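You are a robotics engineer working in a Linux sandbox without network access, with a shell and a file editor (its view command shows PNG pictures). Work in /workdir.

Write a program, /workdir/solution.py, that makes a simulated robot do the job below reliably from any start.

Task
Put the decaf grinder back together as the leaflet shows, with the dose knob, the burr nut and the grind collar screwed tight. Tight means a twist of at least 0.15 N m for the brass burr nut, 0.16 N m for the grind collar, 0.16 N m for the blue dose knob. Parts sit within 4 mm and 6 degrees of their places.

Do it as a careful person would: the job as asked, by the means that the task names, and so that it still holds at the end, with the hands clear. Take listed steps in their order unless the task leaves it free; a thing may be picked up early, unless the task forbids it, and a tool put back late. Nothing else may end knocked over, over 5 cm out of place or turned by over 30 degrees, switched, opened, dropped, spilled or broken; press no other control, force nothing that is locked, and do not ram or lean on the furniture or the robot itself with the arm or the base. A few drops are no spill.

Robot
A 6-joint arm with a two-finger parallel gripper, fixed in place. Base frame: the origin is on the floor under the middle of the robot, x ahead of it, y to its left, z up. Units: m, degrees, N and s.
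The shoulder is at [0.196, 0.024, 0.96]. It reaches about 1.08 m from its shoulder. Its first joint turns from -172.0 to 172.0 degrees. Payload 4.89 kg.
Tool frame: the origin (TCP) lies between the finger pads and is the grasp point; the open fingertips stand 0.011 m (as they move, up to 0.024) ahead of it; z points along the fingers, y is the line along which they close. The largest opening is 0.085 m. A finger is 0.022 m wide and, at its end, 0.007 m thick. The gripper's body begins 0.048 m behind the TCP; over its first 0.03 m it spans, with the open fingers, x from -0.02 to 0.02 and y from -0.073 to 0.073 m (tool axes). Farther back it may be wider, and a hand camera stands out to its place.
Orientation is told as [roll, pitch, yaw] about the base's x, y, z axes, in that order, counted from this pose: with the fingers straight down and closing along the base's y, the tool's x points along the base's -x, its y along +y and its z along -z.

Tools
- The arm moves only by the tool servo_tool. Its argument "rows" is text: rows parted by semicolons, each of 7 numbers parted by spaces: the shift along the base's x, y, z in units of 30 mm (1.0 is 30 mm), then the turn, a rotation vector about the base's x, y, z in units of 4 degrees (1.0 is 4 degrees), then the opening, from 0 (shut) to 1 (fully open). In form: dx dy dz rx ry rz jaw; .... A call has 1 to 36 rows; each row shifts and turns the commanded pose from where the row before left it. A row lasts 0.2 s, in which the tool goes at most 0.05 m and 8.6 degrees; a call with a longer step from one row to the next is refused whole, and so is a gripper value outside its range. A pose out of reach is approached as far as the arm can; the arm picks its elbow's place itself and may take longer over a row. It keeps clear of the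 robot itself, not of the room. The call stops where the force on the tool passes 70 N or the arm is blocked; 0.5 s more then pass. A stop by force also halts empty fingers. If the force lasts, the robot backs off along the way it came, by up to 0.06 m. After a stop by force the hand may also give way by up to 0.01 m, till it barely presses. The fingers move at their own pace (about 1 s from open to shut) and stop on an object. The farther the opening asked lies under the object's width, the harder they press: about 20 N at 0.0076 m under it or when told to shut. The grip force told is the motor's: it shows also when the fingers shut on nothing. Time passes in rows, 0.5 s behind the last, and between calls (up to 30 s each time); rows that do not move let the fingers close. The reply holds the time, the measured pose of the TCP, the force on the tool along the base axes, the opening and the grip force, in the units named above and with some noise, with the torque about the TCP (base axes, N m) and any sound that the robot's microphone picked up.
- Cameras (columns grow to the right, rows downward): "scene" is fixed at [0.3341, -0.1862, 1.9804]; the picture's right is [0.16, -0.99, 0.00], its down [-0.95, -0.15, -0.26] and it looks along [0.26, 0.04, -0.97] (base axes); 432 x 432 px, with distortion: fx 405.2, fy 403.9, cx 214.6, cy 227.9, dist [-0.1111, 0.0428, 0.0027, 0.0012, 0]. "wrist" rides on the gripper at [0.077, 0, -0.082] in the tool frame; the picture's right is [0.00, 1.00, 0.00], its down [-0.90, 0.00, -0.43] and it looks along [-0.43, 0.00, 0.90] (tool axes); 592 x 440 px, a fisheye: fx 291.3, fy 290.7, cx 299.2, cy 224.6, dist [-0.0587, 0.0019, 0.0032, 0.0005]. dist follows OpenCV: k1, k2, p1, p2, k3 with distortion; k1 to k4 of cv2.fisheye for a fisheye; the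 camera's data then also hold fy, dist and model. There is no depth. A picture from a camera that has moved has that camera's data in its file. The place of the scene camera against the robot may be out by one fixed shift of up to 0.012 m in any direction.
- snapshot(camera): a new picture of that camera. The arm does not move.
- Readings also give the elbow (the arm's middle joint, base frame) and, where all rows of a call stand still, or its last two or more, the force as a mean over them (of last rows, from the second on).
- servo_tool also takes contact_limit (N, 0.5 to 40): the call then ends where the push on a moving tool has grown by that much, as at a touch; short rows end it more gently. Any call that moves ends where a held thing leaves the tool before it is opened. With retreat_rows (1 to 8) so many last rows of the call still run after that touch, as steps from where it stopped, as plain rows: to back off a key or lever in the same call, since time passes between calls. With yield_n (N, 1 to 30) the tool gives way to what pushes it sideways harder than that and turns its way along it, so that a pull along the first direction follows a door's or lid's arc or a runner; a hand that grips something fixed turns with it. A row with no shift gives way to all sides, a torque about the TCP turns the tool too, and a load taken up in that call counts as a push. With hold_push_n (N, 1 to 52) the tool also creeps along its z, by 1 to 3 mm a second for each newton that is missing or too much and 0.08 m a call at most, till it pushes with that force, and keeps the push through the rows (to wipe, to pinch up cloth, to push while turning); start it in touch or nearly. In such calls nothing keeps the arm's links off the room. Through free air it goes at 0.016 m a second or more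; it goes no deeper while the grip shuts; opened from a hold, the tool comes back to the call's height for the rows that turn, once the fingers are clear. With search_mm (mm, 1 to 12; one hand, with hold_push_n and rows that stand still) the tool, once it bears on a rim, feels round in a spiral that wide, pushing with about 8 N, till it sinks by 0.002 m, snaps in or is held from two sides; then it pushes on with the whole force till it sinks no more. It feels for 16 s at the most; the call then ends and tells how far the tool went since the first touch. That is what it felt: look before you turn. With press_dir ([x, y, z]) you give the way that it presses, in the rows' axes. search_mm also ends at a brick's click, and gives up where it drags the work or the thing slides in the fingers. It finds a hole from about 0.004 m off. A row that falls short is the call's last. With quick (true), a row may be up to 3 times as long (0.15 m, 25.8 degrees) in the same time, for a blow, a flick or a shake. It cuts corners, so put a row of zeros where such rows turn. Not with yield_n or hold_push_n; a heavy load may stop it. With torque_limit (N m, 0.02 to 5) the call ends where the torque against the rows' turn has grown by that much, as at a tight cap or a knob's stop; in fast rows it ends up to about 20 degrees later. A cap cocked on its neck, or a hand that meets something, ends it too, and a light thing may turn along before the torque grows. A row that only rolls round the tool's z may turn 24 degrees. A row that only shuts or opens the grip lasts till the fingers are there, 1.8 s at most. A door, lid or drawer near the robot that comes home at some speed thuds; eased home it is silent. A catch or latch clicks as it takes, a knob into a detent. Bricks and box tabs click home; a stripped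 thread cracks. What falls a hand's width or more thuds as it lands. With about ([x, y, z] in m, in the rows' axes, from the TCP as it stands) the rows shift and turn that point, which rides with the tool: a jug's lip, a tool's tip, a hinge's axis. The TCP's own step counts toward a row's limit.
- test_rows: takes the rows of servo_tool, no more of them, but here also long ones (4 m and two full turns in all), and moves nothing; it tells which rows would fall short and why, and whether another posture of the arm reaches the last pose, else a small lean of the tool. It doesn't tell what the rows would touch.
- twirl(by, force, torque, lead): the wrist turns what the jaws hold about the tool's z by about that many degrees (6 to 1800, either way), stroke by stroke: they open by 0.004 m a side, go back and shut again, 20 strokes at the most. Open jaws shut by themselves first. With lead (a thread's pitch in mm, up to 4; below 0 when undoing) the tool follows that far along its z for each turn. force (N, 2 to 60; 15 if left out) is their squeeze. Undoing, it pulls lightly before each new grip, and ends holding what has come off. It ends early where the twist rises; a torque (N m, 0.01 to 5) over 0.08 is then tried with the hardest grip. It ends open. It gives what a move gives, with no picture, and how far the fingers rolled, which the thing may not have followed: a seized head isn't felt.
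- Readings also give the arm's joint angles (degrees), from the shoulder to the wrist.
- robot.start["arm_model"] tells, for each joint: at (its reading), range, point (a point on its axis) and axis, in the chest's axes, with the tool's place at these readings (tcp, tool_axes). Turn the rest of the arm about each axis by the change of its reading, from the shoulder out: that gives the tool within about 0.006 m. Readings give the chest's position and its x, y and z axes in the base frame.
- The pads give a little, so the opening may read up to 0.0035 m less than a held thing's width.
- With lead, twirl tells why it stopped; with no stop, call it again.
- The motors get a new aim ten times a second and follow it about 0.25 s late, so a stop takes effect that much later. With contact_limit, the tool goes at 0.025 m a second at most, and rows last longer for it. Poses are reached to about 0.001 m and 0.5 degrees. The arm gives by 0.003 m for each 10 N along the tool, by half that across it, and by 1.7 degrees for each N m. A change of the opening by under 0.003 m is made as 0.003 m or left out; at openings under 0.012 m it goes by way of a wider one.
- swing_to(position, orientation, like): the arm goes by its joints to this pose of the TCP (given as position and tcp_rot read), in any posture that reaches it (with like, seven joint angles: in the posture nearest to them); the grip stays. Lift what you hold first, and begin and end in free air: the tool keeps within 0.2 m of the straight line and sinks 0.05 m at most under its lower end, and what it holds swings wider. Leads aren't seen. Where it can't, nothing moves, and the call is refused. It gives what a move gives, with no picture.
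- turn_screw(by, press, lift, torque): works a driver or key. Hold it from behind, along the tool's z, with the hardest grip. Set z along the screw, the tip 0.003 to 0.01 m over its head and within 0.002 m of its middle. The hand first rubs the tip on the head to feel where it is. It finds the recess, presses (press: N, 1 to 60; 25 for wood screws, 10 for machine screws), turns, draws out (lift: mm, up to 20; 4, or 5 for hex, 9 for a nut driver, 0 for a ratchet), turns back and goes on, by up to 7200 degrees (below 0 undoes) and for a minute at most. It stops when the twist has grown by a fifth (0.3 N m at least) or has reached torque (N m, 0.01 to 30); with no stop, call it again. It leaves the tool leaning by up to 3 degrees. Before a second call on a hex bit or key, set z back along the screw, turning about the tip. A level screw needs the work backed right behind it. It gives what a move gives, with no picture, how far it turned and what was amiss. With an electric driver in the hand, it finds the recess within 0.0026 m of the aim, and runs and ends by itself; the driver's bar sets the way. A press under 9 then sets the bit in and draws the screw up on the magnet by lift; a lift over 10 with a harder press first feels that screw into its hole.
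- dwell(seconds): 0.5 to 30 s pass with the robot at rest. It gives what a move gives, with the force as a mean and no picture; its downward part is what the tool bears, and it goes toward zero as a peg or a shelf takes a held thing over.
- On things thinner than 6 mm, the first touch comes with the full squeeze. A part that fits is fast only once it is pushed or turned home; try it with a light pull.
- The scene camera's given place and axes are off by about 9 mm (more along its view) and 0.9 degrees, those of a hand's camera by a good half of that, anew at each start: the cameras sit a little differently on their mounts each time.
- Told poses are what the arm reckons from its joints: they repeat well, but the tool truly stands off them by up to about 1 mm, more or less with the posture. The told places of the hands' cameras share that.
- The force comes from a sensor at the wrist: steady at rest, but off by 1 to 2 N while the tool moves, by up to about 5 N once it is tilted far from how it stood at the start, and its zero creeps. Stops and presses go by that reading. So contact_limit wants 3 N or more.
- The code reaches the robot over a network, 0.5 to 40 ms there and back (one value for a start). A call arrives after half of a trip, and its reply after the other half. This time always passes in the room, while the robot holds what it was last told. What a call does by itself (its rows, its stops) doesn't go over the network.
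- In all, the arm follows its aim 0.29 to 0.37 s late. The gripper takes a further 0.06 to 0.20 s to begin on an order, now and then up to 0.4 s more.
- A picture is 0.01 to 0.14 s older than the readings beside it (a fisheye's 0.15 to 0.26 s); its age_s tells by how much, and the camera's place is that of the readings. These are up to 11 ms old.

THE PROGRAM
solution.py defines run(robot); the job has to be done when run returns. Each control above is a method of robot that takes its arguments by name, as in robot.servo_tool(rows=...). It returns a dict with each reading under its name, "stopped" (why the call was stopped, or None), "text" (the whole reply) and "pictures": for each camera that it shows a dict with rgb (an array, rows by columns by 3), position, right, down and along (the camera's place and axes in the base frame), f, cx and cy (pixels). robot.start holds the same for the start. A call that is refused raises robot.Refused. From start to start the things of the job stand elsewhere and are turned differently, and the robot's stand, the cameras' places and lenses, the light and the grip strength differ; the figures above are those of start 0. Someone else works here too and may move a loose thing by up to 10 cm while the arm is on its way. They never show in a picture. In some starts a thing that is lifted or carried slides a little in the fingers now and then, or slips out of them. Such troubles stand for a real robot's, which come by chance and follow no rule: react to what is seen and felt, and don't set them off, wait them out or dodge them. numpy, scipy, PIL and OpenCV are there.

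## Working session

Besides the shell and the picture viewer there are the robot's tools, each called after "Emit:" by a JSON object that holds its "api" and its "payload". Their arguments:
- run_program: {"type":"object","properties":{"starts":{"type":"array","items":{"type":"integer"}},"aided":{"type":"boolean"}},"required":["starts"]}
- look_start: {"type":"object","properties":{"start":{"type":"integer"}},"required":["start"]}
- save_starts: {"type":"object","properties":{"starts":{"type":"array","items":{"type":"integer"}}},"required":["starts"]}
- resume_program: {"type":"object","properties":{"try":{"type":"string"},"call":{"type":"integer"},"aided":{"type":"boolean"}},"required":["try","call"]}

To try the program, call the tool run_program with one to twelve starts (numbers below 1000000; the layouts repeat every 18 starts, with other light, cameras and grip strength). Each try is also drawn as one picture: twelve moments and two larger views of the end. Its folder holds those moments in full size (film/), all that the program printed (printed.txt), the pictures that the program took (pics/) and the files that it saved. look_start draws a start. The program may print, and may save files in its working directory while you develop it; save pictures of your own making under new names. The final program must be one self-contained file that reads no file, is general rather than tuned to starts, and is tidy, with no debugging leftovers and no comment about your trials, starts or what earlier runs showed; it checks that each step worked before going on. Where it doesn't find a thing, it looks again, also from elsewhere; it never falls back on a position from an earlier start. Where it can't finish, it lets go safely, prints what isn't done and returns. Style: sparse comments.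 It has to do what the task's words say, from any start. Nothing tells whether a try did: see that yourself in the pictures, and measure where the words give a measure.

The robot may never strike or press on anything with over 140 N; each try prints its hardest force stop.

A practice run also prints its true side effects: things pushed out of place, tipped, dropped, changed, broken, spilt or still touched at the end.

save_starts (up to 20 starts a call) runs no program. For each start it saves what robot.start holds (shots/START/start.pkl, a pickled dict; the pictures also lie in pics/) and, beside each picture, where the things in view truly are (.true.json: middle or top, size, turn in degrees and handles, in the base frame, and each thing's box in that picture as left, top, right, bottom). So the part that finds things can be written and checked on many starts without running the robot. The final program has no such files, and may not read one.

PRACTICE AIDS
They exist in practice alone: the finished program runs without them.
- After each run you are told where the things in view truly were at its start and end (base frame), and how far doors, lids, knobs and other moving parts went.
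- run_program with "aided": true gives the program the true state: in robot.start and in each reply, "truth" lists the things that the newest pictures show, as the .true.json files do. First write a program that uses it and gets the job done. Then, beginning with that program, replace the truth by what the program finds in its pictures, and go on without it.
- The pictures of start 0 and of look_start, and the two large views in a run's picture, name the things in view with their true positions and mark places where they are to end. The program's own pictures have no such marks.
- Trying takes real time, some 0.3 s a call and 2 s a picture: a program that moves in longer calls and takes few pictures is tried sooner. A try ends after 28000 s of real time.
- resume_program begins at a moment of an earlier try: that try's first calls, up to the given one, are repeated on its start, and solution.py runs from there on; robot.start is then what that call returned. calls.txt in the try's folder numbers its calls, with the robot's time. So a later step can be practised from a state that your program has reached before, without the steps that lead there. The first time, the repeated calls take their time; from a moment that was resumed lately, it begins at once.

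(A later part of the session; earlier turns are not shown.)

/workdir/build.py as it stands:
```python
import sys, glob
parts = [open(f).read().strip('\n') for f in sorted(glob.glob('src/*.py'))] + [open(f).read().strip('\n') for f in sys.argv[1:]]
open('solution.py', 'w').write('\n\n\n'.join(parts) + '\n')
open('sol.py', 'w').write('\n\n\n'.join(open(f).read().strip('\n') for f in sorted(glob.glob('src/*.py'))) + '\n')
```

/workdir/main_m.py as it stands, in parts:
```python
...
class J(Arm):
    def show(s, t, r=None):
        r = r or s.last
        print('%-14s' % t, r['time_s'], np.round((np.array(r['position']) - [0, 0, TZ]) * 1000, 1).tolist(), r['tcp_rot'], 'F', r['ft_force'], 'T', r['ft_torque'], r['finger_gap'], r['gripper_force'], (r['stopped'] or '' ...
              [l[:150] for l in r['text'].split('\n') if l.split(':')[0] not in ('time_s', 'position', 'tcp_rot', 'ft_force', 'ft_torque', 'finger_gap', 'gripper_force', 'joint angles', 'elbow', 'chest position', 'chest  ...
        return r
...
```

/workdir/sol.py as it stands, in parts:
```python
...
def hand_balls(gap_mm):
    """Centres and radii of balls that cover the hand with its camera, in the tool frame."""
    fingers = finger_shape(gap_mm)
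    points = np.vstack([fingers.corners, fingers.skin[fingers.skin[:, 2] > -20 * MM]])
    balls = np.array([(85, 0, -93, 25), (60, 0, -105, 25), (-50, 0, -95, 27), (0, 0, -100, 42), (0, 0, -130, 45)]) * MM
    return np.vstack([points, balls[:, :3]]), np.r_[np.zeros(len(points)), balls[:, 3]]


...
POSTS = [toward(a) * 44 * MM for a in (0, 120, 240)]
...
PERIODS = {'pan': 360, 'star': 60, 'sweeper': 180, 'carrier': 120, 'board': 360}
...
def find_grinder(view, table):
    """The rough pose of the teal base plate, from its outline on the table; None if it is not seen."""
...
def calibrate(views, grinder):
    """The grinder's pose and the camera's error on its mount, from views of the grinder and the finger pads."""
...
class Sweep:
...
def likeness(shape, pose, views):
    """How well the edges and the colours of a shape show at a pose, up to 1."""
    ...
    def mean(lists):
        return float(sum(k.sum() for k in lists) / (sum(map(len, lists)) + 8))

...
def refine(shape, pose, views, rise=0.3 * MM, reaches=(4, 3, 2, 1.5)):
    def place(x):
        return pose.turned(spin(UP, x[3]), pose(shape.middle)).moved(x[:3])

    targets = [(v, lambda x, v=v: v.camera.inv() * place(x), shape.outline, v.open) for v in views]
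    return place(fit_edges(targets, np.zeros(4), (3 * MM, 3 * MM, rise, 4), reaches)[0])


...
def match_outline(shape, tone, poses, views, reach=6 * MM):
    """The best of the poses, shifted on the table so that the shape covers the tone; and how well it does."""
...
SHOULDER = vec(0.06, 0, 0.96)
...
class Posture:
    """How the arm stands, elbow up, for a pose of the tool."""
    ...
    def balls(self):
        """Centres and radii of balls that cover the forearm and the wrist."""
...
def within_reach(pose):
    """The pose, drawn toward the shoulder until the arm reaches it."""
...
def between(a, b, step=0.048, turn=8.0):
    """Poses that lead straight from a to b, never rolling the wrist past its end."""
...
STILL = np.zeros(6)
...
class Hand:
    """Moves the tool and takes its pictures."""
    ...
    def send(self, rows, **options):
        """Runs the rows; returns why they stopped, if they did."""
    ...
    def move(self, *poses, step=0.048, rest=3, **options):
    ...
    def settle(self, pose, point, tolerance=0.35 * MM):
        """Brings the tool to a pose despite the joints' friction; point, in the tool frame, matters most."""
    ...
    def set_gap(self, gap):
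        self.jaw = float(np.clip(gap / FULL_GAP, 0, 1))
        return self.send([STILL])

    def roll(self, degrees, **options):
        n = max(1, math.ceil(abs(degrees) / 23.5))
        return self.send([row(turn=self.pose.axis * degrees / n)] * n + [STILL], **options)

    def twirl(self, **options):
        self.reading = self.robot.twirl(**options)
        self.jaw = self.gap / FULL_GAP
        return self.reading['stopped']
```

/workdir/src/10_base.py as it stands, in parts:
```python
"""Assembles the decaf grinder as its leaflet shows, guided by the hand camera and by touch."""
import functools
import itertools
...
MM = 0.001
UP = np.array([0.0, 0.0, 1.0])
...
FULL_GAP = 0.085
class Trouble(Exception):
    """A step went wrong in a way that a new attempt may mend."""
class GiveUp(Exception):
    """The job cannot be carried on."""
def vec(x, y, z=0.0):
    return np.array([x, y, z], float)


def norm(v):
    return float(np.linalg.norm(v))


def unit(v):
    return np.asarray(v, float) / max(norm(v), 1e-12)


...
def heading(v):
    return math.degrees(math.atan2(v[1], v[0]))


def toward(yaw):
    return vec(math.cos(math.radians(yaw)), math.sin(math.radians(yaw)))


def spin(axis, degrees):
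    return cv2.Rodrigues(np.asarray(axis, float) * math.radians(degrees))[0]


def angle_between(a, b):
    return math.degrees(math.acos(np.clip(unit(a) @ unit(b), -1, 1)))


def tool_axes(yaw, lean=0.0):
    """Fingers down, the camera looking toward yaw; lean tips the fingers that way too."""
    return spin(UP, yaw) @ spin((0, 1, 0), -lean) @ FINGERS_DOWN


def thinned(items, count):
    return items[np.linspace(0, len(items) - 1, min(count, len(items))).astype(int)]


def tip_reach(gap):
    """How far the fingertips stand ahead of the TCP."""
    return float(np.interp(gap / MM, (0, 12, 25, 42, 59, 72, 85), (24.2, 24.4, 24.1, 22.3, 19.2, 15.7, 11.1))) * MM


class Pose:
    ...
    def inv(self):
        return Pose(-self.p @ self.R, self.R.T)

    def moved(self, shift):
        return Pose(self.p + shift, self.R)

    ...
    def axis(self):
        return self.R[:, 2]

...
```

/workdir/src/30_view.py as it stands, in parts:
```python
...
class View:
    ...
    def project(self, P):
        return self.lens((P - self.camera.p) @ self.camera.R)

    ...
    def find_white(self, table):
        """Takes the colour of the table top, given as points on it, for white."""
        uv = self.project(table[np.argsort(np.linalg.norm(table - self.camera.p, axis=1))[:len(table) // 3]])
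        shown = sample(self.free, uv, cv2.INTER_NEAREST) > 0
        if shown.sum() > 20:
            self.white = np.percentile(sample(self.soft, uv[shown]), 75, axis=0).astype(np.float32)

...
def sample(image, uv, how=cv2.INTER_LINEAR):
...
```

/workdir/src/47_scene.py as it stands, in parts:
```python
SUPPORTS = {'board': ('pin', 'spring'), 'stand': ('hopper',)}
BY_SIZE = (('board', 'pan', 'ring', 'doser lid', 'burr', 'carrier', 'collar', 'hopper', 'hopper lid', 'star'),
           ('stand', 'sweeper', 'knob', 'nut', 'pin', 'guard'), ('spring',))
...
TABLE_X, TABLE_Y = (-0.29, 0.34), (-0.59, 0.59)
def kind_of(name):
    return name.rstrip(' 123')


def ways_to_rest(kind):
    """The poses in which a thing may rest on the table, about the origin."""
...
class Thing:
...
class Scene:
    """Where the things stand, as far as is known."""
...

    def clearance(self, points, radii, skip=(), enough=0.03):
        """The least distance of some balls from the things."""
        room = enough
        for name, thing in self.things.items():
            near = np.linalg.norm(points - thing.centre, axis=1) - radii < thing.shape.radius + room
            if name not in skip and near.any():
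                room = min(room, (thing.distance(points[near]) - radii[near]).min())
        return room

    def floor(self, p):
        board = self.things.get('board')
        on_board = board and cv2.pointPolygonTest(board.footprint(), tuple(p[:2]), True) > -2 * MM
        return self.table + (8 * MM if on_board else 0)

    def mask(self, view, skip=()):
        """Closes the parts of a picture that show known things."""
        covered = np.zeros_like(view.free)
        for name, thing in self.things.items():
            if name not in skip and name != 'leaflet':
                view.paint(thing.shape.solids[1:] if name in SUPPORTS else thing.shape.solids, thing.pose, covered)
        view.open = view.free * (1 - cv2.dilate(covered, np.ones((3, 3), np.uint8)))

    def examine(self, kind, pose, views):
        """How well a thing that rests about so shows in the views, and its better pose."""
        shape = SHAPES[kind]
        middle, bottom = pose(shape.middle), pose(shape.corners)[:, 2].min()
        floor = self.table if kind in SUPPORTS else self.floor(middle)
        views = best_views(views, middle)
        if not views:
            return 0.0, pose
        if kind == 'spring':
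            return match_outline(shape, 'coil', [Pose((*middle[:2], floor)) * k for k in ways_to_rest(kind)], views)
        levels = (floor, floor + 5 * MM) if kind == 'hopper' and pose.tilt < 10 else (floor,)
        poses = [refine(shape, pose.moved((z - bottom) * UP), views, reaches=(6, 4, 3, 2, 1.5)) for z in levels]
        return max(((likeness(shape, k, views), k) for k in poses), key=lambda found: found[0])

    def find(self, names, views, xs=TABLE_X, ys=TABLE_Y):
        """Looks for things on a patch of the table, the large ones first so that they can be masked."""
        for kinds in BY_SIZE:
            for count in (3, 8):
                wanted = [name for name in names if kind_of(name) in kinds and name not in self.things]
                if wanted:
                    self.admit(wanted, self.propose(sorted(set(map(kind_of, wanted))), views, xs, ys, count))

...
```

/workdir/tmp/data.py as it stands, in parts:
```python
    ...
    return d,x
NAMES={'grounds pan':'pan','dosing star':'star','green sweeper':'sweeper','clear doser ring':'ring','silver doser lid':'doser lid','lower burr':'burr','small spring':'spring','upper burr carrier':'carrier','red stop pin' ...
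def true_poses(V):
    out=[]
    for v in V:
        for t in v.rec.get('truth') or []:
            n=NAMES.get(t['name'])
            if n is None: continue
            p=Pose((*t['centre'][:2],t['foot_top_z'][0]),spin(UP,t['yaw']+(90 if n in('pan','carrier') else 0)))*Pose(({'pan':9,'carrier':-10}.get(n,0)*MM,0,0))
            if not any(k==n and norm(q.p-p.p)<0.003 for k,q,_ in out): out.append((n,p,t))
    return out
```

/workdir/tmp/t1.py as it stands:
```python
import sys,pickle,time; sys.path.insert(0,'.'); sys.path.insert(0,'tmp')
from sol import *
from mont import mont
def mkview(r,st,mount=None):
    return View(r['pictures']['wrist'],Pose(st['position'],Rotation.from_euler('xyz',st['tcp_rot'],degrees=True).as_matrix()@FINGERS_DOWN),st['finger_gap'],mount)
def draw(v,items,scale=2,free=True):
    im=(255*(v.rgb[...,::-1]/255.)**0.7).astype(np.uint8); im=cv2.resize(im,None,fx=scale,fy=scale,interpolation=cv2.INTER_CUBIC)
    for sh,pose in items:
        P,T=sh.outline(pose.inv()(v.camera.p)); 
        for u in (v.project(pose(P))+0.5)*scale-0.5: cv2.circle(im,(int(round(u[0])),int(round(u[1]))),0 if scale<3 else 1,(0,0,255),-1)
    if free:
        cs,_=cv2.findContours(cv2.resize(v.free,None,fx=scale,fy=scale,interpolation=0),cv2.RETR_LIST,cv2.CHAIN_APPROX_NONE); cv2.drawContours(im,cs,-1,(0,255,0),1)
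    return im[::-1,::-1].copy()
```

```bash
cd /workdir && sed -i 's/^import functools/import collections\nimport functools/' src/10_base.py && cat > src/60_plan.py <<'E'
class Hold:
    """Where a part is gripped, in mm: a point between the pads, the height that the fingertips come down to, the
    width, and the radius of the wall for parts that are pinched by their wall."""

    def __init__(self, anchor, tips, width, wall=0.0):
        self.anchor, self.depth = vec(*anchor) * MM, (anchor[2] - tips) * MM
        self.width, self.wall = width * MM, wall * MM
        self.wide, self.free = self.width + 14 * MM, self.width + 8 * MM


HOLDS = {
    'pan': Hold((-57, 0, 16), 9, 22),
    'star': Hold((0, 0, 20), 14.5, 22),
    'sweeper': Hold((0, 0, 10), 5, 22),
    'knob': Hold((0, 0, 7), 3, 25),
    'ring': Hold((0, 0, 52), 42, 3, wall=45.5),
    'doser lid': Hold((0, 0, 21), 13.5, 20),
    'burr': Hold((0, 0, 20), 14.5, 22),
    'nut': Hold((0, 0, 7), 3, 20),
    'spring': Hold((0, 0, 8), 4, 11),
    'carrier': Hold((0, 0, 44), 33, 41),
    'collar': Hold((0, 0, 50), 41.5, 54),
    'pin': Hold((0, 0, 37), 30, 14),
    'hopper': Hold((0, 0, 90), 80, 3, wall=53.3),
    'guard': Hold((0, 0, 50), 40, 12),
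    'hopper lid': Hold((0, 0, 21), 13.5, 20),
}
PAD_HALF = 11 * MM
LEANS = (0, 15, -15, 22, 30, -30, 45, -45, -52, 60, -60)
OFFSETS = ((0, 0), (5, 0), (-5, 0), (0, 5))


def grips(thing, square=False):
    """Tool poses that hold a thing where it rests, each with its cost; square ones lie along its axis."""
    hold, pose = HOLDS[thing.kind], thing.pose
    floor = pose(thing.shape.corners)[:, 2].min()
    if pose.tilt > 20:
        yaws = (heading(pose.axis), heading(-pose.axis))
    else:
        yaws = pose.yaw + np.arange(0, 360, 180 if thing.kind == 'pan' else 15)
    ways = itertools.product(yaws, LEANS[:1] if square else LEANS, OFFSETS[:1] if square else OFFSETS,
                             (-1, 1) if hold.wall else (0,))
    for yaw, lean, (slide, rise), side in ways:
        R, sign = tool_axes(yaw, lean), math.copysign(1, lean)
        anchor = pose(hold.anchor) + side * hold.wall * R[:, 1]
        corner = anchor + toward(yaw) * (slide * MM - sign * PAD_HALF * math.cos(math.radians(2 * lean)))
        corner[2] = max(anchor[2] - hold.depth, floor + 1.5 * MM) + rise * MM
        if corner[2] < anchor[2] - 1.5 * MM:
            tool = Pose(corner - R @ vec(sign * PAD_HALF, 0, tip_reach(hold.width)), R)
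            slant = angle_between(tool.axis, -pose.axis)
            yield (abs(lean) + slant * (3 if hold.wall else 1)) / 8 + (abs(slide) + rise) * 0.8, tool


def backed(tool, distance):
    return tool.moved(-distance * tool.axis)


def lifted(pose, height):
    return pose.moved(height * UP)


class Planner:
    """Chooses grips and routes that keep the arm, the hand and its load clear of the things around."""

    def __init__(self, scene):
        self.scene = scene

    def gaps(self, tool, gap, skip=(), load=None):
        """The distance from each thing nearby, and from the table."""
        points, radii = hand_balls(round(gap / MM))
        centres, sizes = Posture(tool).balls()
        carried = np.zeros((0, 3)) if load is None else load.pose(thinned(load.shape.skin, 400))
        P = np.vstack([tool(points), centres, tool(carried)])
        r = np.r_[radii, sizes, np.zeros(len(carried))]
        return self.scene.distances(P, r, skip), (P[:, 2] - r).min() - self.scene.table

    def strain(self, tools, gaps, least, skip=()):
        """A cost for the tightness of some poses; infinite if one can't be taken."""
        worst = collections.defaultdict(lambda: 1.0)
        if not all(Posture(tool).sound for tool in tools):
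            return math.inf
        for tool, gap in zip(tools, gaps):
            distances, height = self.gaps(tool, gap, skip)
            if min(distances.values(), default=1) < least or height < 0.8 * MM:
                return math.inf
            for name, distance in distances.items():
                worst[name] = min(worst[name], distance)
        return sum(max(0.0, 12 - distance / MM) ** 2 for distance in worst.values()) / 15

    def picking(self, name, grip):
        thing = self.scene.things[name]
        hold = HOLDS[thing.kind]
        tools = [backed(grip, d) for d in (0, 0.02, 0.05, 0.1)] + [within_reach(lifted(grip, 0.03))]
        if not Posture(grip).sound:
            return math.inf
        hand = hand_balls(round(hold.wide / MM))
        closing = grip(hand[0] + (0, 0, tip_reach(hold.width) - tip_reach(hold.wide)))
        if min((thing.distance(P) - hand[1]).min() for P in (closing, tools[1](hand[0]))) < 0.8 * MM:
            return math.inf
        return self.strain(tools, [hold.wide] * 5, 2.5 * MM, skip=[name])

    def placing(self, name, tools, load):
        """The cost of taking the load through the tool poses, and of letting go at the last."""
        hold = HOLDS[load.kind]
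        leave = [backed(tools[-1], d) for d in (0, 0.02, 0.05)]
        cost = self.strain(leave + tools[::-1], [hold.free] * 3 + [hold.width] * len(tools), 0.8 * MM, skip=[name])
        for a, b in zip(tools[:-2], tools[1:-1]):
            for tool in between(a, b, step=0.015):
                if cost < math.inf and min(self.gaps(tool, hold.width, [name], load)[0].values(), default=1) < 2.5 * MM:
                    return math.inf
        return cost

    def choose(self, name, paths, start, square=False):
        """The best grip on a thing and the path, out of some with their costs, to put it down by; or None."""
        thing, known = self.scene.things[name], {}

        def turning(a, b):
            twist = Posture(b).twist
            return abs(twist - Posture(a).twist) / 60 + (abs(twist) / 120) ** 2

        best = (math.inf, None)
        options = [(cost + turning(start, grip), grip) for cost, grip in grips(thing, square) if Posture(grip).sound]
        for cost, grip in sorted(options, key=lambda option: option[0]):
            if cost >= best[0]:
                break
            cost += self.picking(name, grip)
            load = Thing(thing.kind, grip.inv() * thing.pose)
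            for k, (extra, path) in enumerate(paths if cost < best[0] else ()):
                tools = [pose * load.pose.inv() for pose in path]
                extra += turning(grip, tools[-1]) + angle_between(tools[-1].axis, -UP) / 15
                if cost + extra < best[0]:
                    key = tuple(np.round(np.r_[tools[0].p, tools[-1].p, tools[-1].R.ravel() / 20] / MM))
                    if key not in known:
                        known[key] = self.placing(name, tools, load)
                    if cost + extra + known[key] < best[0]:
                        best = (cost + extra + known[key], (grip, path))
        return best[1]

    def route(self, start, goal, gap, load, direct=False):
        """Waypoints that lead over everything to the goal."""
        def clear(a, b, margin):
            return all(min(self.gaps(tool, gap, load=load)[0].values(), default=1) > margin
                       for tool in [a] + between(a, b, step=0.025, turn=12))

        if direct and clear(start, goal, 6 * MM):
            return [goal]
        hanging = max(k.p[2] - self.scene.table - self.gaps(k, gap, load=load)[1] for k in (start, goal))
        for z in self.scene.table + 0.12 + hanging + np.arange(0, 0.36, 0.02):
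            ends = [within_reach(lifted(k, max(0.0, z - k.p[2]))) for k in (start, goal)]
            if clear(*ends, 18 * MM):
                return [k for k, near in zip(ends, (start, goal)) if norm(k.p - near.p) > 2 * MM] + [goal]
        raise Trouble('there is no clear way for the hand')

    def free_spots(self, name, near):
        """Roomy places on the table within easy reach, the best first."""
        thing, spots = self.scene.things[name], []
        ring = np.array([toward(a) for a in range(0, 360, 30)] + [vec(0, 0)]) * thing.shape.radius * 0.8 + 5 * MM * UP
        for p in self.scene.tabletop:
            x, y, _ = self.scene.frame.inv()(p)
            if 0.42 < norm((p - SHOULDER)[:2]) < 0.8 and x > -0.25 + thing.shape.radius and abs(y) < 0.5:
                room = min(self.scene.distances(p + ring, np.zeros(len(ring)), [name], 0.06).values(), default=0.06)
                if room > 10 * MM:
                    spots.append((norm(p - near) - 10 * room, p))
        return [p for _, p in sorted(spots, key=lambda spot: spot[0])]
E
python3 - <<'E'
s=open('/workdir/src/47_scene.py').read()
i=s.index("    def clearance("); j=s.index("    def floor(")
s=s[:i]+'''    def distances(self, points, radii, skip=(), within=0.025):
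        """How far some balls are from each of the things that they come near."""
        found = {}
        for name, thing in self.things.items():
            near = np.linalg.norm(points - thing.centre, axis=1) - radii < thing.shape.radius + within
            if name not in skip and near.any():
                found[name] = min(within, (thing.distance(points[near]) - radii[near]).min())
        return found

'''+s[j:]
s=s.replace("""        return max(((likeness(shape, k, views), k) for k in poses), key=lambda found: found[0])""","""        if kind not in PERIODS and pose.tilt < 10:
            poses = [Pose(k.p, self.frame.R) for k in poses]
        return max(((likeness(shape, k, views), k) for k in poses), key=lambda found: found[0])""")
s=s.replace("[Pose((*middle[:2], floor)) * k for k in ways_to_rest(kind)]","[Pose((*middle[:2], floor), self.frame.R) * k for k in ways_to_rest(kind)]")
s=s.replace("            return match_outline(shape, 'coil', [Pose((*middle[:2], floor), self.frame.R) * k for k in ways_to_rest(kind)], views)","""            spot = Pose((*middle[:2], floor), self.frame.R)
            return match_outline(shape, 'coil', [spot * k for k in ways_to_rest(kind)], views)""")
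open('/workdir/src/47_scene.py','w').write(s)
E
cat > src/70_job.py <<'E'
class Step:
    """A step of the leaflet, in mm: the part, the thing that it is centred on, its seat in that thing's frame, its
    yaw there, how far above the seat it first meets its guide, and its thread's pitch if it is screwed on."""

    def __init__(self, name, base, seat, entry, yaw=0.0, pitch=0.0):
        self.name, self.kind, self.base = name, kind_of(name), base
        self.seat, self.entry, self.yaw, self.pitch = vec(*seat) * MM, entry * MM, yaw, pitch


STEPS = [
    Step('pan', 'grinder', (-120, 0, 18), 4),
    Step('star', 'grinder', (-120, 0, 95), 52, yaw=90),
    Step('sweeper', 'grinder', (-120, 0, 121), 26, yaw=90),
    Step('knob', 'grinder', (-120, 0, 137), 10, pitch=1.25),
    Step('ring', 'grinder', (-120, 0, 95), 56),
    Step('doser lid', 'ring', (0, 0, 57), 5),
    Step('burr', 'grinder', (0, 0, 171), 36),
    Step('nut', 'grinder', (0, 0, 197), 10, pitch=1.25),
    *[Step(f'spring {k + 1}', 'grinder', (*post[:2] / MM, 187.5), 23) for k, post in enumerate(POSTS)],
    Step('carrier', 'grinder', (0, 0, 183.5), 27),
    Step('collar', 'grinder', (0, 0, 176), 62, pitch=2.0),
    Step('pin', 'grinder', (0, -69, 150), 22),
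    Step('hopper', 'carrier', (0, 0, 41.5), 13),
    Step('guard', 'hopper', (0, 0, 15), 86),
    Step('hopper lid', 'hopper', (0, 0, 95), 5),
]
TABLE_GUESS = 0.74
HOVER = 14 * MM


class Job:
    def __init__(self, robot):
        self.hand = Hand(robot)
        self.scene = self.planner = self.load = None

    # Looking

    def look(self):
        view = self.hand.look()
        view.find_white(self.scene.tabletop)
        return view

    def register(self):
        """Finds the grinder, and with it the camera's error on its mount."""
        for y, yaw in ((-0.12, 0), (-0.4, -30), (0.15, 10), (-0.25, 20)):
            self.hand.move(Pose((0.62, y, 1.2), tool_axes(yaw)))
            views = [self.hand.look()]
            grinder = find_grinder(views[0], TABLE_GUESS)
            if grinder is None:
                continue
            for x, z, turn, lean in ((-60, 300, 90, 0), (-60, 300, 0, 0), (-60, 300, -90, 0), (-130, 260, 0, 20)):
                self.hand.move(within_reach(grinder * Pose(vec(x, 0, z) * MM, tool_axes(turn, lean))))
                views.append(self.hand.look())
            grinder, mount, share = calibrate(views, grinder)
            if share > 0.5:
                self.hand.mount, self.scene = mount, Scene(grinder)
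                self.planner = Planner(self.scene)
                for view in views:
                    view.camera = view.told * mount
                    view.find_white(self.scene.tabletop)
                return views[1:]
        raise GiveUp('the grinder was not found')

    def views_from(self, spots, height, yaw=0):
        views = []
        for x, y in spots:
            self.travel(within_reach(self.scene.frame * Pose((x, y, height), tool_axes(yaw))))
            views.append(self.look())
        return views

    def survey(self, names, views=(), shift=0.0):
        spots = [(x + shift, y - shift) for x, y in ((-0.17, 0.13), (-0.17, 0.38), (0.05, 0.38), (0.05, 0.13),
                                                     (0.05, -0.13), (0.05, -0.38), (-0.17, -0.38), (-0.17, -0.13))]
        self.scene.find(names, [*views, *self.views_from(spots, 0.28)])

    def search(self, names, near):
        """Looks for things again: around where they were, then all over the table."""
        for name in names:
            self.scene.things.pop(name, None)
        x, y, _ = self.scene.frame.inv()(near)
        views = self.views_from([(x + dx, y + dy) for dx, dy in ((-0.03, -0.08), (0.1, 0), (-0.03, 0.08))], 0.22)
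        self.scene.find(names, views, np.clip((x - 0.2, x + 0.2), *TABLE_X), np.clip((y - 0.2, y + 0.2), *TABLE_Y))
        for shift in (0.0, -0.04):
            if any(name not in self.scene.things for name in names):
                self.survey(names, shift=shift)

    def sight(self, name, views):
        """Updates a loose thing's pose from pictures; false if the newest doesn't show it there."""
        thing = self.scene.things[name]
        for view in views:
            self.scene.mask(view, [name])
        score, pose = self.scene.examine(thing.kind, thing.pose, views if thing.kind == 'spring' else views[-1:])
        self.note('sight', name, score=score, pose=pose, old=thing.pose)
        if score < 0.3:
            return False
        thing.pose = pose
        return True

    def strays(self, name, view):
        """The neighbours of a thing that the picture doesn't show where they were."""
        centre, gone = self.scene.things[name].centre, []
        for other, thing in self.scene.things.items():
            if thing.loose and other != name and other not in SUPPORTS and norm(thing.centre - centre) < 0.24:
                self.scene.mask(view, [other])
                shown = sample(view.open, view.project(thing.pose(thinned(thing.shape.corners, 100))), cv2.INTER_NEAREST)
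                if shown.mean() > 0.7 and unit(view.camera.p - thing.centre)[2] > 0.7:
                    score = self.scene.examine(thing.kind, thing.pose, [view])[0]
                    self.note('stray', other, score=score)
                    if score < 0.2:
                        gone.append(other)
        return gone

    def note(self, *words, **values):
        pass

    # Moving

    def travel(self, goal, direct=False):
        gap = max(self.hand.gap, self.hand.jaw * FULL_GAP)
        stopped = self.hand.move(*self.planner.route(self.hand.pose, goal, gap, self.load, direct))
        if stopped or norm(self.hand.pose.p - goal.p) > 8 * MM:
            raise Trouble(f'the hand did not get there: {stopped}')

    def goal(self, step, yaw=0.0):
        base = Pose(self.scene.things[step.base].pose.p, self.scene.frame.R)
        return base * Pose(step.seat, spin(UP, step.yaw + yaw))

    def paths(self, step):
        """The ways, each with its cost, by which a part may come to its seat."""
        if step.kind == 'pan':
            goal = self.goal(step)
            over = lifted(goal, 15 * MM)
            entries = [(abs(a) / 30, over.moved(goal.R @ toward(a + 180) * 0.11)) for a in range(-90, 91, 30)]
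            return [(cost, [lifted(entry, 0.09), entry, over, goal]) for cost, entry in entries]
        goals = [self.goal(step, yaw) for yaw in range(0, 360, PERIODS.get(step.kind, 15))]
        return [(drop / 2, [lifted(goal, step.entry + HOVER), lifted(goal, drop * MM)])
                for goal in goals for drop in ((0, 4, 8) if step.kind == 'spring' else (0,))]

    def approach(self, name, plan):
        """Brings the open fingers in front of a thing, looking at it on the way; returns what plan(name) chose."""
        views, close = [], False
        for _ in range(8):
            if name not in self.scene.things:
                raise GiveUp(f'the {name} was not found')
            thing = self.scene.things[name]
            hold, planned = HOLDS[thing.kind], thing.pose
            grip, path = plan(name)
            slope, tips = -grip.axis[2], grip(vec(0, 0, tip_reach(hold.width)))[2]
            rise = thing.pose(thing.shape.corners)[:, 2].max() + 18 * MM - tips
            rise = rise if close else max(rise + 0.05, self.scene.table + 0.125 - tips)
            self.hand.jaw = hold.wide / FULL_GAP
            self.travel(within_reach(backed(grip, rise / slope)), direct=close)
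            views.append(self.look())
            gone = [] if close else self.strays(name, views[-1])
            if not self.sight(name, views[-2:]):
                gone.append(name)
            if gone:
                self.search(gone, thing.centre)
                views, close = [], False
                continue
            change = thing.pose * planned.inv()
            if close and norm(thing.pose(hold.anchor) - planned(hold.anchor)) < 4 * MM and angle_between(
                    thing.pose.axis, planned.axis) < 20:
                return change * grip, path, rise / slope
            close = True
        raise Trouble(f'the {name} does not stay put')

    def pick(self, name, plan):
        grip, path, distance = self.approach(name, plan)
        thing, hand = self.scene.things[name], self.hand
        hold = HOLDS[thing.kind]
        hand.settle(backed(grip, distance), vec(0, 0, 0.02), tolerance=0.7 * MM)
        if hand.shift(grip.axis * ((grip.p - hand.pose.p) @ grip.axis), step=5 * MM, rest=1, contact_limit=5):
            if norm(hand.pose.p - grip.p) > 4 * MM:
                raise Trouble(f'the fingers met something before the {name}')
            hand.shift(-1 * MM * grip.axis)
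        hand.set_gap(0)
        if abs(hand.gap - hold.width) > 4 * MM:
            raise Trouble(f'the fingers missed the {name}')
        view = self.look()
        self.scene.mask(view, [name])
        expected = thing.pose.moved(grip.R[:, 1] * ((view.tool.p - grip.p) @ grip.R[:, 1]))
        pose = expected if thing.kind == 'spring' else refine(thing.shape, expected, [view])
        self.note('gripped', name, pose=pose, old=expected, tool=view.tool)
        self.load = Thing(thing.kind, view.tool.inv() * pose)
        del self.scene.things[name]
        if hand.move(within_reach(lifted(hand.pose, 25 * MM)), step=0.013, rest=0):
            raise Trouble(f'the {name} did not come up')
        return path

    def release(self, name, pose, loose):
        hand = self.hand
        hand.set_gap(HOLDS[self.load.kind].free)
        self.scene.things[name], self.load = Thing(self.load.kind, pose, loose), None
        hand.shift(-0.05 * hand.pose.axis, rest=3)
E
cat > dev/log.py <<'E'
import pickle, time, os, traceback
LOG = []
def r1(x, k=1000): return np.round(np.array(x) * k, 1).tolist()
class Spy:
    def __init__(s, robot, calls=0):
        s.r, s.start, s.Refused, s.calls, s.truth, s.time, s.loud = robot, robot.start, robot.Refused, calls, None, 0, False
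    def __getattr__(s, name):
        def call(**k):
            r = getattr(s.r, name)(**k); s.calls += 1
            s.time = r.get('time_s', s.time)
            if name == 'snapshot':
                s.truth = r.get('truth'); s.picture = {k: v for k, v in r['pictures']['wrist'].items() if k != 'rgb'}
            else:
                known = ('time_s', 'position', 'tcp_rot', 'ft_force', 'ft_torque', 'finger_gap', 'gripper_force', 'joint angles', 'elbow', 'chest position', 'chest axes', 'mean force', "joints allow a turn about the tool's z of")
                extra = [l[:170] for l in r['text'].split('\n') if l.split(':')[0] not in known and l != r['stopped']]
                LOG.append(dict(what='call', call=s.calls, name=name, args={a: b for a, b in k.items() if a != 'rows'}, rows=k.get('rows', '').count(';') + 1, extra=extra, reading={a: b for a, b in r.items() if a not in ('truth', 'pictures', 'text')}))
            return r
        return call
_look = Hand.look
def look(self):
    v = _look(self); s = self.robot
    LOG.append(dict(what='view', call=s.calls, time=s.time, picture=s.picture, tool=(v.tool.p, v.tool.R), gap=v.gap, truth=s.truth)); v.call = s.calls
    return v
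Hand.look = look
def note(self, *words, **values):
    s = self.hand.robot
    LOG.append(dict(what='note', call=s.calls, time=s.time, words=words, values={k: (v.p, v.R) if isinstance(v, Pose) else v for k, v in values.items()}))
Job.note = note
def freeze(job):
    return dict(mount=(job.hand.mount.p, job.hand.mount.R), cam=(job.hand.from_camera.p, job.hand.from_camera.R), jaw=job.hand.jaw, things={n: (t.kind, t.pose.p, t.pose.R, t.loose) for n, t in job.scene.things.items()})
def thaw(robot, state):
    job = Job.__new__(Job); h = job.hand = Hand.__new__(Hand)
    h.robot, h.reading, h.jaw, h.mount, h.from_camera = robot, robot.start, state['jaw'], Pose(*state['mount']), Pose(*state['cam'])
    job.scene = Scene(Pose(*state['things']['grinder'][1:3])); job.planner = Planner(job.scene); job.load = None
    job.scene.things = {n: Thing(k, Pose(p, R), l) for n, (k, p, R, l) in state['things'].items()}
    return job
def checkpoint(job, name):
    s = job.hand.robot
    job.hand.send([STILL])
    LOG.append(dict(what='state', call=s.calls, time=s.time, name=name, state=freeze(job), position=job.hand.reading['position']))
    pickle.dump(LOG, open('log.pkl', 'wb'))
def resumed(robot):
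    import glob
    if robot.start['time_s'] < 1: return None
    for f in sorted(glob.glob('../*/log.pkl'), reverse=True):
        if int(f[3:6]) < 9: break
        try: L = pickle.load(open(f, 'rb'))
        except Exception: continue
        for e in L:
            if e['what'] == 'state' and abs(e['time'] - robot.start['time_s']) < 3 and norm(np.array(e['position']) - robot.start['position']) < 0.002:
                LOG.append(dict(e)); return e
    raise RuntimeError('no state')
E
cat > dev/learn.py <<'E'
def T(job, name):
    full = {'pan':'grounds pan','star':'dosing star','sweeper':'green sweeper','ring':'clear doser ring','doser lid':'silver doser lid','burr':'lower burr','spring':'small spring','carrier':'upper burr carrier','pin':'red stop pin','hopper':'bean hopper','guard':'finger guard','hopper lid':'black hopper lid','knob':'blue dose knob','nut':'brass burr nut','collar':'grind collar'}[kind_of(name)]
    return [(r1(job.scene.frame.inv()(t['centre'])), t['yaw'], t['tilt'], r1(np.array(t['foot_top_z']) - 0.74)) for t in job.hand.robot.truth or [] if t['name'] == full]
def at(job): return r1(job.scene.frame.inv()((job.hand.pose * job.load.pose).p))
def screw(job, step):
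    hand = job.hand; hold = HOLDS[step.kind]; total = 0
    for k in range(12):
        by = Posture(hand.pose).twist + 163
        s = hand.roll(by, torque_limit=0.1, hold_push_n=4); total += by
        print('   stroke', round(total), at(job), hand.reading['ft_force'], hand.reading['ft_torque'], round(Posture(hand.pose).twist), hand.reading['time_s'], (s or '')[:90])
        if s: break
        hand.set_gap(hold.free); hand.roll(Posture(hand.pose).twist - 163); hand.set_gap(0)
    for k in range(2):
        s = hand.twirl(by=360, force=20, torque=0.24, lead=step.pitch)
        print('   twirl', at(job), hand.reading['time_s'], s, [l for l in hand.reading['text'].split('\n') if 'roll' in l or 'strokes' in l])
        if s: break
def put(job, step, path):
    hand = job.hand
    job.travel(path[0] * job.load.pose.inv())
    for pose in path[1:-1]: hand.move(pose * job.load.pose.inv(), step=0.02)
    job.look(); job.note('hover', step.name, load=job.load.pose, goal=path[-1])
    hand.settle(path[-2] * job.load.pose.inv(), job.load.pose.p)
    goal = path[-1]; z = lambda: (hand.pose * job.load.pose).p[2] - goal.p[2]
    s = hand.shift(-(z() + 0.015) * UP, step=5 * MM, contact_limit=4)
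    print('  lowered', at(job), round(z() * 1000, 1), hand.reading['ft_force'], bool(s))
    if z() > 3 * MM and not step.pitch and step.kind != 'pan':
        s = hand.send([STILL] * 2, hold_push_n=8, search_mm=4, press_dir=[0, 0, -1])
        print('  searched', at(job), round(z() * 1000, 1), hand.reading['ft_force'], hand.reading['time_s'], s)
    job.look()
    if step.pitch: screw(job, step)
    pose = hand.pose * job.load.pose
    job.release(step.name, Pose(pose.p, goal.R), False)
    job.look(); job.note('done', step.name, pose=pose)
    print('  TRUE', T(job, step.name))
def work(robot):
    e = resumed(robot); spy = Spy(robot, e['call'] if e else 0)
    if e: job = thaw(spy, e['state'])
    else:
        job = Job(spy)
        job.survey([*SUPPORTS, *(s.name for s in STEPS)], job.register())
    names = [s.name for s in STEPS]
    for step in STEPS[names.index(e['name']) if e else 0:]:
        checkpoint(job, step.name); print('==', step.name, 'call', spy.calls, spy.time)
        def plan(name):
            r = job.planner.choose(name, job.paths(step), job.hand.pose, bool(step.pitch))
            if r is None: raise GiveUp('no grip')
            return r
        path = job.pick(step.name, plan)
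        print('  held', r1(job.load.pose.p), job.hand.gap, job.hand.reading['tcp_rot'])
        put(job, step, path)
    job.travel(within_reach(job.scene.frame * Pose((-0.2, -0.15, 0.36), tool_axes(30, 20)))); job.look()
def run(robot):
    try: work(robot)
    except Exception: print(traceback.format_exc()[-600:])
    finally: pickle.dump(LOG, open('log.pkl', 'wb'))
E
python3 build.py dev/log.py dev/learn.py
cat > tmp/e3.py <<'E'
exec(open('tmp/data.py').read())
res={**pickle.load(open('tmp/scenes161502.pkl','rb')),**pickle.load(open('tmp/scenes345789.pkl','rb'))}
for run in res:
    if sys.argv[1:] and not any(run.endswith('t'+a) for a in sys.argv[1:]): continue
    job=Job.__new__(Job); g=Pose(*res[run]['grinder'][1:]); sc=job.scene=Scene(g); pl=job.planner=Planner(sc)
    for n,(k,p,R) in res[run].items():
        if k not in('leaflet','grinder'): sc.things[n]=Thing(k,Pose(p,R if k in PERIODS or R[2,2]<0.9 else g.R))
    start=Pose((0.6,0,1.1),tool_axes(0)); o=''; T0=time.time()
    for step in STEPS:
        t0=time.time(); r=pl.choose(step.name,job.paths(step),start,bool(step.pitch)); t=sc.things[step.name]; dt=time.time()-t0
        if r is None: o+=f' | {step.name}: NONE {dt:.1f}s'; sc.things[step.name]=Thing(step.kind,job.goal(step),False); continue
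        grip,path=r; load=Thing(t.kind,grip.inv()*t.pose); end=path[-1]*load.pose.inv()
        del sc.things[step.name]
        try: w=pl.route(lifted(grip,0.025),path[0]*load.pose.inv(),HOLDS[t.kind].width,load)
        except Trouble: w=None
        a,b=angle_between(grip.axis,-UP),angle_between(end.axis,-UP)
        if a>1 or b>1 or dt>1 or w is None: o+=f' | {step.name}: lean {a:.0f}>{b:.0f} tw {Posture(grip).twist:.0f}>{Posture(end).twist:.0f} drop {(path[-1].p-job.goal(step).p)[2]*1000:.0f} {dt:.1f}s'+(' NOROUTE' if w is None else '')
        sc.things[step.name]=Thing(step.kind,job.goal(step),False); start=backed(end,0.05)
    print(run,round(time.time()-T0),o)
E
python3 tmp/e3.py
```

```text
007_start1 23  | pan: lean 15>15 tw 150>23 drop 0 0.6s | spring 1: lean 0>0 tw -42>-46 drop 0 2.3s | spring 2: lean 0>0 tw -61>-48 drop 0 2.1s | spring 3: lean 0>0 tw -50>-41 drop 0 2.2s | pin: lean 0>0 tw 5>-69 drop 0 6.0s | hopper lid: lean 15>15 tw -48>-49 drop 0 0.3s
007_start15 26  | pan: NONE 0.9s | sweeper: lean 0>0 tw 73>33 drop 0 1.0s | spring 1: lean 0>0 tw 7>13 drop 0 3.4s | spring 2: lean 0>0 tw 13>10 drop 0 1.7s | spring 3: lean 0>0 tw 14>18 drop 0 2.5s | pin: lean 0>0 tw 47>111 drop 0 6.5s
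007_start6 28  | pan: lean 15>15 tw 158>28 drop 0 0.7s | sweeper: lean 0>0 tw 2>82 drop 0 1.7s | nut: NONE 0.1s | spring 1: lean 0>0 tw 26>16 drop 0 2.4s | spring 2: lean 0>0 tw 22>14 drop 0 2.2s | spring 3: lean 52>38 tw 34>101 drop 8 6.0s | pin: lean 0>0 tw 3>-66 drop 0 5.7s | hopper: lean 15>46 tw 32>30 drop 0 0.2s
008_start0 23  | pan: lean 15>15 tw 150>31 drop 0 0.6s | spring 1: NONE 3.8s | spring 2: lean 52>38 tw 40>-48 drop 8 4.8s | spring 3: lean 30>60 tw 4>38 drop 4 1.7s | pin: lean 0>0 tw 7>-64 drop 0 3.7s
008_start2 27  | pan: lean 15>15 tw 52>15 drop 0 0.2s | sweeper: lean 0>0 tw -4>72 drop 0 1.4s | spring 1: lean 15>15 tw 20>10 drop 0 5.5s | spring 2: lean 0>0 tw 10>8 drop 0 2.6s | spring 3: lean 0>0 tw 11>13 drop 0 1.9s | pin: lean 0>0 tw 3>-74 drop 0 6.3s | hopper lid: lean 15>15 tw -29>-21 drop 0 0.3s
008_start3 19  | pan: lean 15>15 tw 143>22 drop 0 0.6s | spring 1: lean 0>0 tw -7>-1 drop 0 1.7s | spring 2: lean 0>0 tw -4>-3 drop 0 1.6s | spring 3: lean 0>0 tw 4>3 drop 0 1.7s | pin: lean 0>0 tw -5>-69 drop 0 4.5s | hopper lid: lean 15>15 tw -47>-48 drop 0 0.3s
008_start4 14  | pan: lean 15>15 tw 139>20 drop 0 0.4s | spring 1: NONE 0.3s | spring 2: NONE 0.2s | spring 3: NONE 0.2s | pin: lean 0>0 tw -45>-71 drop 0 4.9s | hopper: lean 22>22 tw -21>-13 drop 0 0.6s | hopper lid: lean 15>15 tw -14>-17 drop 0 0.4s
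008_start5 18  | pan: lean 15>15 tw 160>31 drop 0 0.6s | spring 1: NONE 0.2s | spring 2: lean 0>0 tw 36>33 drop 0 1.9s | spring 3: lean 0>0 tw 33>24 drop 0 2.2s | pin: lean 0>0 tw -6>-64 drop 0 4.3s | guard: lean 15>15 tw -43>-43 drop 0 0.9s
008_start7 23  | pan: lean 15>15 tw 128>11 drop 0 0.6s | spring 1: lean 0>0 tw 20>22 drop 0 2.3s | spring 2: lean 0>0 tw 16>19 drop 0 2.5s | spring 3: lean 0>0 tw 12>11 drop 0 2.3s | pin: lean 0>0 tw -5>-76 drop 0 5.1s
008_start8 23  | pan: lean 15>15 tw 137>15 drop 0 0.6s | nut: NONE 0.0s | spring 1: lean 0>0 tw 28>25 drop 0 2.1s | spring 2: lean 0>0 tw 20>22 drop 0 2.3s | spring 3: lean 0>0 tw 17>13 drop 0 2.4s | pin: lean 0>0 tw 5>-74 drop 0 5.2s | guard: lean 15>15 tw -35>-37 drop 0 1.5s | hopper lid: lean 45>45 tw 12>10 drop 0 0.2s
008_start9 23  | pan: lean 15>15 tw 146>18 drop 0 0.7s | nut: NONE 0.1s | spring 1: lean 0>0 tw -5>-3 drop 0 2.2s | spring 2: lean 0>0 tw 3>-4 drop 0 2.5s | spring 3: lean 0>0 tw -9>-14 drop 0 2.2s | collar: NONE 0.0s | pin: lean 0>0 tw -6>-72 drop 0 4.6s | guard: lean 15>15 tw -21>-18 drop 0 1.3s | hopper lid: lean 45>45 tw 17>12 drop 0 0.4s
```

```bash
cd /workdir && cat > tmp/e4.py <<'E'
exec(open('tmp/data.py').read())
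res={**pickle.load(open('tmp/scenes161502.pkl','rb')),**pickle.load(open('tmp/scenes345789.pkl','rb'))}
for run,name in (('007_start15','pan'),('007_start6','nut'),('008_start8','nut'),('008_start9','nut'),('008_start9','collar'),('008_start0','spring 1'),('008_start4','spring 1'),('008_start4','spring 2'),('008_start5','spring 1')):
    g=Pose(*res[run]['grinder'][1:]); sc=Scene(g); pl=Planner(sc)
    for n,(k,p,R) in res[run].items():
        if k not in('leaflet','grinder'): sc.things[n]=Thing(k,Pose(p,R if k in PERIODS or R[2,2]<0.9 else g.R))
    t=sc.things[name]; print(run,name,(g.inv()(t.pose.p)*1000).round(),round(t.pose.yaw),round(t.pose.tilt))
    G=list(grips(t,name in('nut','collar')))
    for c,grip in [a for a in G if a[0]<25][::max(1,len(G)//8)]:
        P=Posture(grip); d,h=pl.gaps(grip,HOLDS[t.kind].wide)
        print('   %.1f span %.3f/%.3f tw %.0f'%(c,P.span,Posture(backed(grip,0.1)).span,P.twist),{k:round(v*1000,1) for k,v in d.items() if v<0.01},round(h*1000,1),pl.picking(name,grip))
E
python3 tmp/e4.py | cut -c1-150
```

```text
007_start15 pan [-218. -205.   -0.] 161 0
   0.0 span 0.339/0.369 tw -152 {'pan': np.float64(-1.5)} 10.7 inf
   7.8 span 0.269/0.272 tw -148 {'pan': np.float64(2.4)} 15.6 0.0
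   11.5 span 0.215/0.176 tw -146 {'pan': np.float64(5.8)} 10.4 inf
   17.0 span 0.173/0.032 tw -143 {'pan': np.float64(1.6)} 10.0 inf
   0.0 span 0.339/0.369 tw 28 {'pan': np.float64(-1.5)} 10.7 inf
   7.8 span 0.414/0.467 tw 23 {'pan': np.float64(7.4)} 15.6 0.0
   11.5 span 0.479/0.548 tw 19 {'pan': np.float64(4.0)} 10.4 0.1648324958935588
   17.0 span 0.582/0.668 tw 12 {'pan': np.float64(7.5), 'ring': np.float64(-8.6)} 10.0 inf
007_start6 nut [ 93. 247.  -0.] 0 0
   0.0 span 0.620/0.635 tw -5 {'leaflet': np.float64(-4.3), 'nut': np.float64(7.4)} 4.8 inf
   0.0 span 0.620/0.635 tw 40 {'leaflet': np.float64(0.9), 'nut': np.float64(7.4)} 4.8 inf
   0.0 span 0.620/0.635 tw 85 {'leaflet': np.float64(-3.5), 'nut': np.float64(7.4)} 4.8 inf
   0.0 span 0.620/0.635 tw 130 {'leaflet': np.float64(-12.5), 'nut': np.float64(7.4)} 4.8 inf
   0.0 span 0.620/0.635 tw 175 {'leaflet': np.float64(-37.3), 'nut': np.float64(7.4)} 4.8 inf
   0.0 span 0.620/0.635 tw -140 {'leaflet': np.float64(-12.5), 'nut': np.float64(7.4)} 4.8 inf
   0.0 span 0.620/0.635 tw -95 {'leaflet': np.float64(-3.5), 'nut': np.float64(7.4)} 4.8 inf
   0.0 span 0.620/0.635 tw -50 {'leaflet': np.float64(0.9), 'nut': np.float64(7.4)} 4.8 inf
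008_start8 nut [110. 298.   0.] 0 0
   0.0 span 0.811/0.823 tw -11 {'leaflet': np.float64(-21.4), 'nut': np.float64(7.4)} 5.1 inf
   0.0 span 0.811/0.823 tw 34 {'leaflet': np.float64(-16.2), 'nut': np.float64(7.4)} 5.1 inf
   0.0 span 0.811/0.823 tw 79 {'leaflet': np.float64(-20.6), 'nut': np.float64(7.4)} 5.1 inf
   0.0 span 0.811/0.823 tw 124 {'leaflet': np.float64(-29.6), 'nut': np.float64(7.4)} 5.1 inf
   0.0 span 0.811/0.823 tw 169 {'leaflet': np.float64(-42.4), 'nut': np.float64(7.4)} 5.1 inf
   0.0 span 0.811/0.823 tw -146 {'leaflet': np.float64(-29.6), 'nut': np.float64(7.4)} 5.1 inf
   0.0 span 0.811/0.823 tw -101 {'leaflet': np.float64(-20.6), 'nut': np.float64(7.4)} 5.1 inf
   0.0 span 0.811/0.823 tw -56 {'leaflet': np.float64(-16.2), 'nut': np.float64(7.4)} 5.1 inf
008_start9 nut [-211.   43.    0.] 0 0
   0.0 span 0.487/0.506 tw 14 {'grinder': np.float64(-4.7), 'nut': np.float64(7.4)} 4.9 inf
   0.0 span 0.487/0.506 tw 59 {'grinder': np.float64(-3.7), 'nut': np.float64(7.4)} 4.9 inf
   0.0 span 0.487/0.506 tw 104 {'grinder': np.float64(-3.7), 'nut': np.float64(7.4)} 4.9 inf
   0.0 span 0.487/0.506 tw 149 {'grinder': np.float64(-11.9), 'nut': np.float64(7.4)} 4.9 inf
   0.0 span 0.487/0.506 tw -166 {'grinder': np.float64(-12.9), 'nut': np.float64(7.4)} 4.9 inf
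   0.0 span 0.487/0.506 tw -121 {'grinder': np.float64(-3.7), 'nut': np.float64(7.4)} 4.9 inf
   0.0 span 0.487/0.506 tw -76 {'grinder': np.float64(-3.7), 'nut': np.float64(7.4)} 4.9 inf
   0.0 span 0.487/0.506 tw -31 {'grinder': np.float64(-7.3), 'nut': np.float64(7.4)} 4.9 inf
008_start9 collar [ 22. 413.   0.] 0 0
   0.0 span 0.802/0.818 tw -15 {'collar': np.float64(7.2)} 45.7 inf
   0.0 span 0.802/0.818 tw 30 {'collar': np.float64(7.2)} 45.7 inf
   0.0 span 0.802/0.818 tw 75 {'collar': np.float64(7.2)} 45.7 inf
   0.0 span 0.802/0.818 tw 120 {'collar': np.float64(7.2)} 45.7 inf
   0.0 span 0.802/0.818 tw 165 {'collar': np.float64(7.2)} 45.7 inf
   0.0 span 0.802/0.818 tw -150 {'collar': np.float64(7.2)} 45.7 inf
   0.0 span 0.802/0.818 tw -105 {'collar': np.float64(7.2)} 45.7 inf
   0.0 span 0.802/0.818 tw -60 {'collar': np.float64(7.2)} 45.7 inf
008_start0 spring 1 [-227.  -62.    5.] 60 90
   11.2 span 0.347/0.374 tw 96 {'spring 1': np.float64(7.3)} 2.5 0.0022939320294741183
   15.2 span 0.363/0.395 tw 88 {'grinder': np.float64(-3.8), 'spring 1': np.float64(7.3)} 2.4 inf
   15.2 span 0.389/0.430 tw 78 {'grinder': np.float64(-12.2), 'spring 1': np.float64(7.4)} 2.4 inf
   15.2 span 0.425/0.481 tw 64 {'grinder': np.float64(-26.7), 'spring 1': np.float64(7.3)} 2.1 inf
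   15.2 span 0.363/0.395 tw -92 {'grinder': np.float64(-10.0), 'spring 1': np.float64(7.3)} 2.4 inf
   11.2 span 0.387/0.428 tw -101 {'grinder': np.float64(-9.5), 'spring 1': np.float64(7.3)} 2.4 inf
   15.2 span 0.417/0.468 tw -112 {'grinder': np.float64(-25.6), 'spring 1': np.float64(7.3)} 2.2 inf
008_start4 spring 1 [-217.   73.   13.] 60 90
   11.2 span 0.435/0.459 tw 71 {'board': np.float64(2.5), 'spring 1': np.float64(7.3)} 10.5 inf
   15.2 span 0.474/0.512 tw 64 {'board': np.float64(2.4), 'spring 1': np.float64(7.3)} 10.4 inf
   15.2 span 0.524/0.577 tw 55 {'board': np.float64(2.3), 'spring 1': np.float64(7.4)} 10.4 inf
   15.2 span 0.582/0.652 tw 41 {'board': np.float64(2.1), 'pin': np.float64(-5.5), 'spring 1': np.float64(7.3)} 10.1 inf
   15.2 span 0.474/0.512 tw -116 {'board': np.float64(2.4), 'spring 1': np.float64(7.3)} 10.4 inf
   11.2 span 0.521/0.573 tw -125 {'board': np.float64(2.3), 'pin': np.float64(6.0), 'spring 1': np.float64(7.3)} 10.4 inf
   15.2 span 0.569/0.634 tw -135 {'board': np.float64(2.2), 'pin': np.float64(-14.2), 'spring 1': np.float64(7.3)} 10.2 inf
008_start4 spring 2 [-262.   71.   13.] 90 90
   11.2 span 0.385/0.411 tw 102 {'board': np.float64(2.2), 'spring 2': np.float64(7.3)} 10.5 inf
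   15.2 span 0.392/0.420 tw 95 {'board': np.float64(-2.1), 'spring 2': np.float64(7.3)} 10.4 inf
   15.2 span 0.408/0.442 tw 86 {'board': np.float64(2.3), 'spring 2': np.float64(7.4)} 10.4 inf
   15.2 span 0.433/0.479 tw 74 {'board': np.float64(-1.1), 'spring 2': np.float64(7.3), 'spring 3': np.float64(7.1)} 10.1 inf
   15.2 span 0.392/0.420 tw -85 {'board': np.float64(-2.1), 'spring 2': np.float64(7.3)} 10.4 inf
   11.2 span 0.406/0.440 tw -93 {'board': np.float64(2.1), 'spring 2': np.float64(7.3)} 10.4 inf
   15.2 span 0.427/0.470 tw -103 {'board': np.float64(2.2), 'spring 2': np.float64(7.3)} 10.2 inf
008_start5 spring 1 [-201.  131.    5.] 90 90
   11.2 span 0.344/0.371 tw 102 {'board': np.float64(-2.8), 'spring 1': np.float64(7.3)} 2.5 inf
   15.2 span 0.353/0.383 tw 94 {'board': np.float64(-3.5), 'spring 1': np.float64(7.3)} 2.4 inf
   15.2 span 0.373/0.409 tw 85 {'board': np.float64(-4.0), 'spring 1': np.float64(7.4)} 2.4 inf
   15.2 span 0.402/0.451 tw 71 {'board': np.float64(-4.0), 'spring 1': np.float64(7.3)} 2.1 inf
   15.2 span 0.353/0.383 tw -86 {'board': np.float64(-3.5), 'spring 1': np.float64(7.3)} 2.4 inf
   11.2 span 0.371/0.407 tw -95 {'board': np.float64(-4.0), 'spring 1': np.float64(7.3)} 2.4 inf
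   15.2 span 0.395/0.441 tw -105 {'board': np.float64(-3.6), 'spring 1': np.float64(7.3)} 2.2 inf
```

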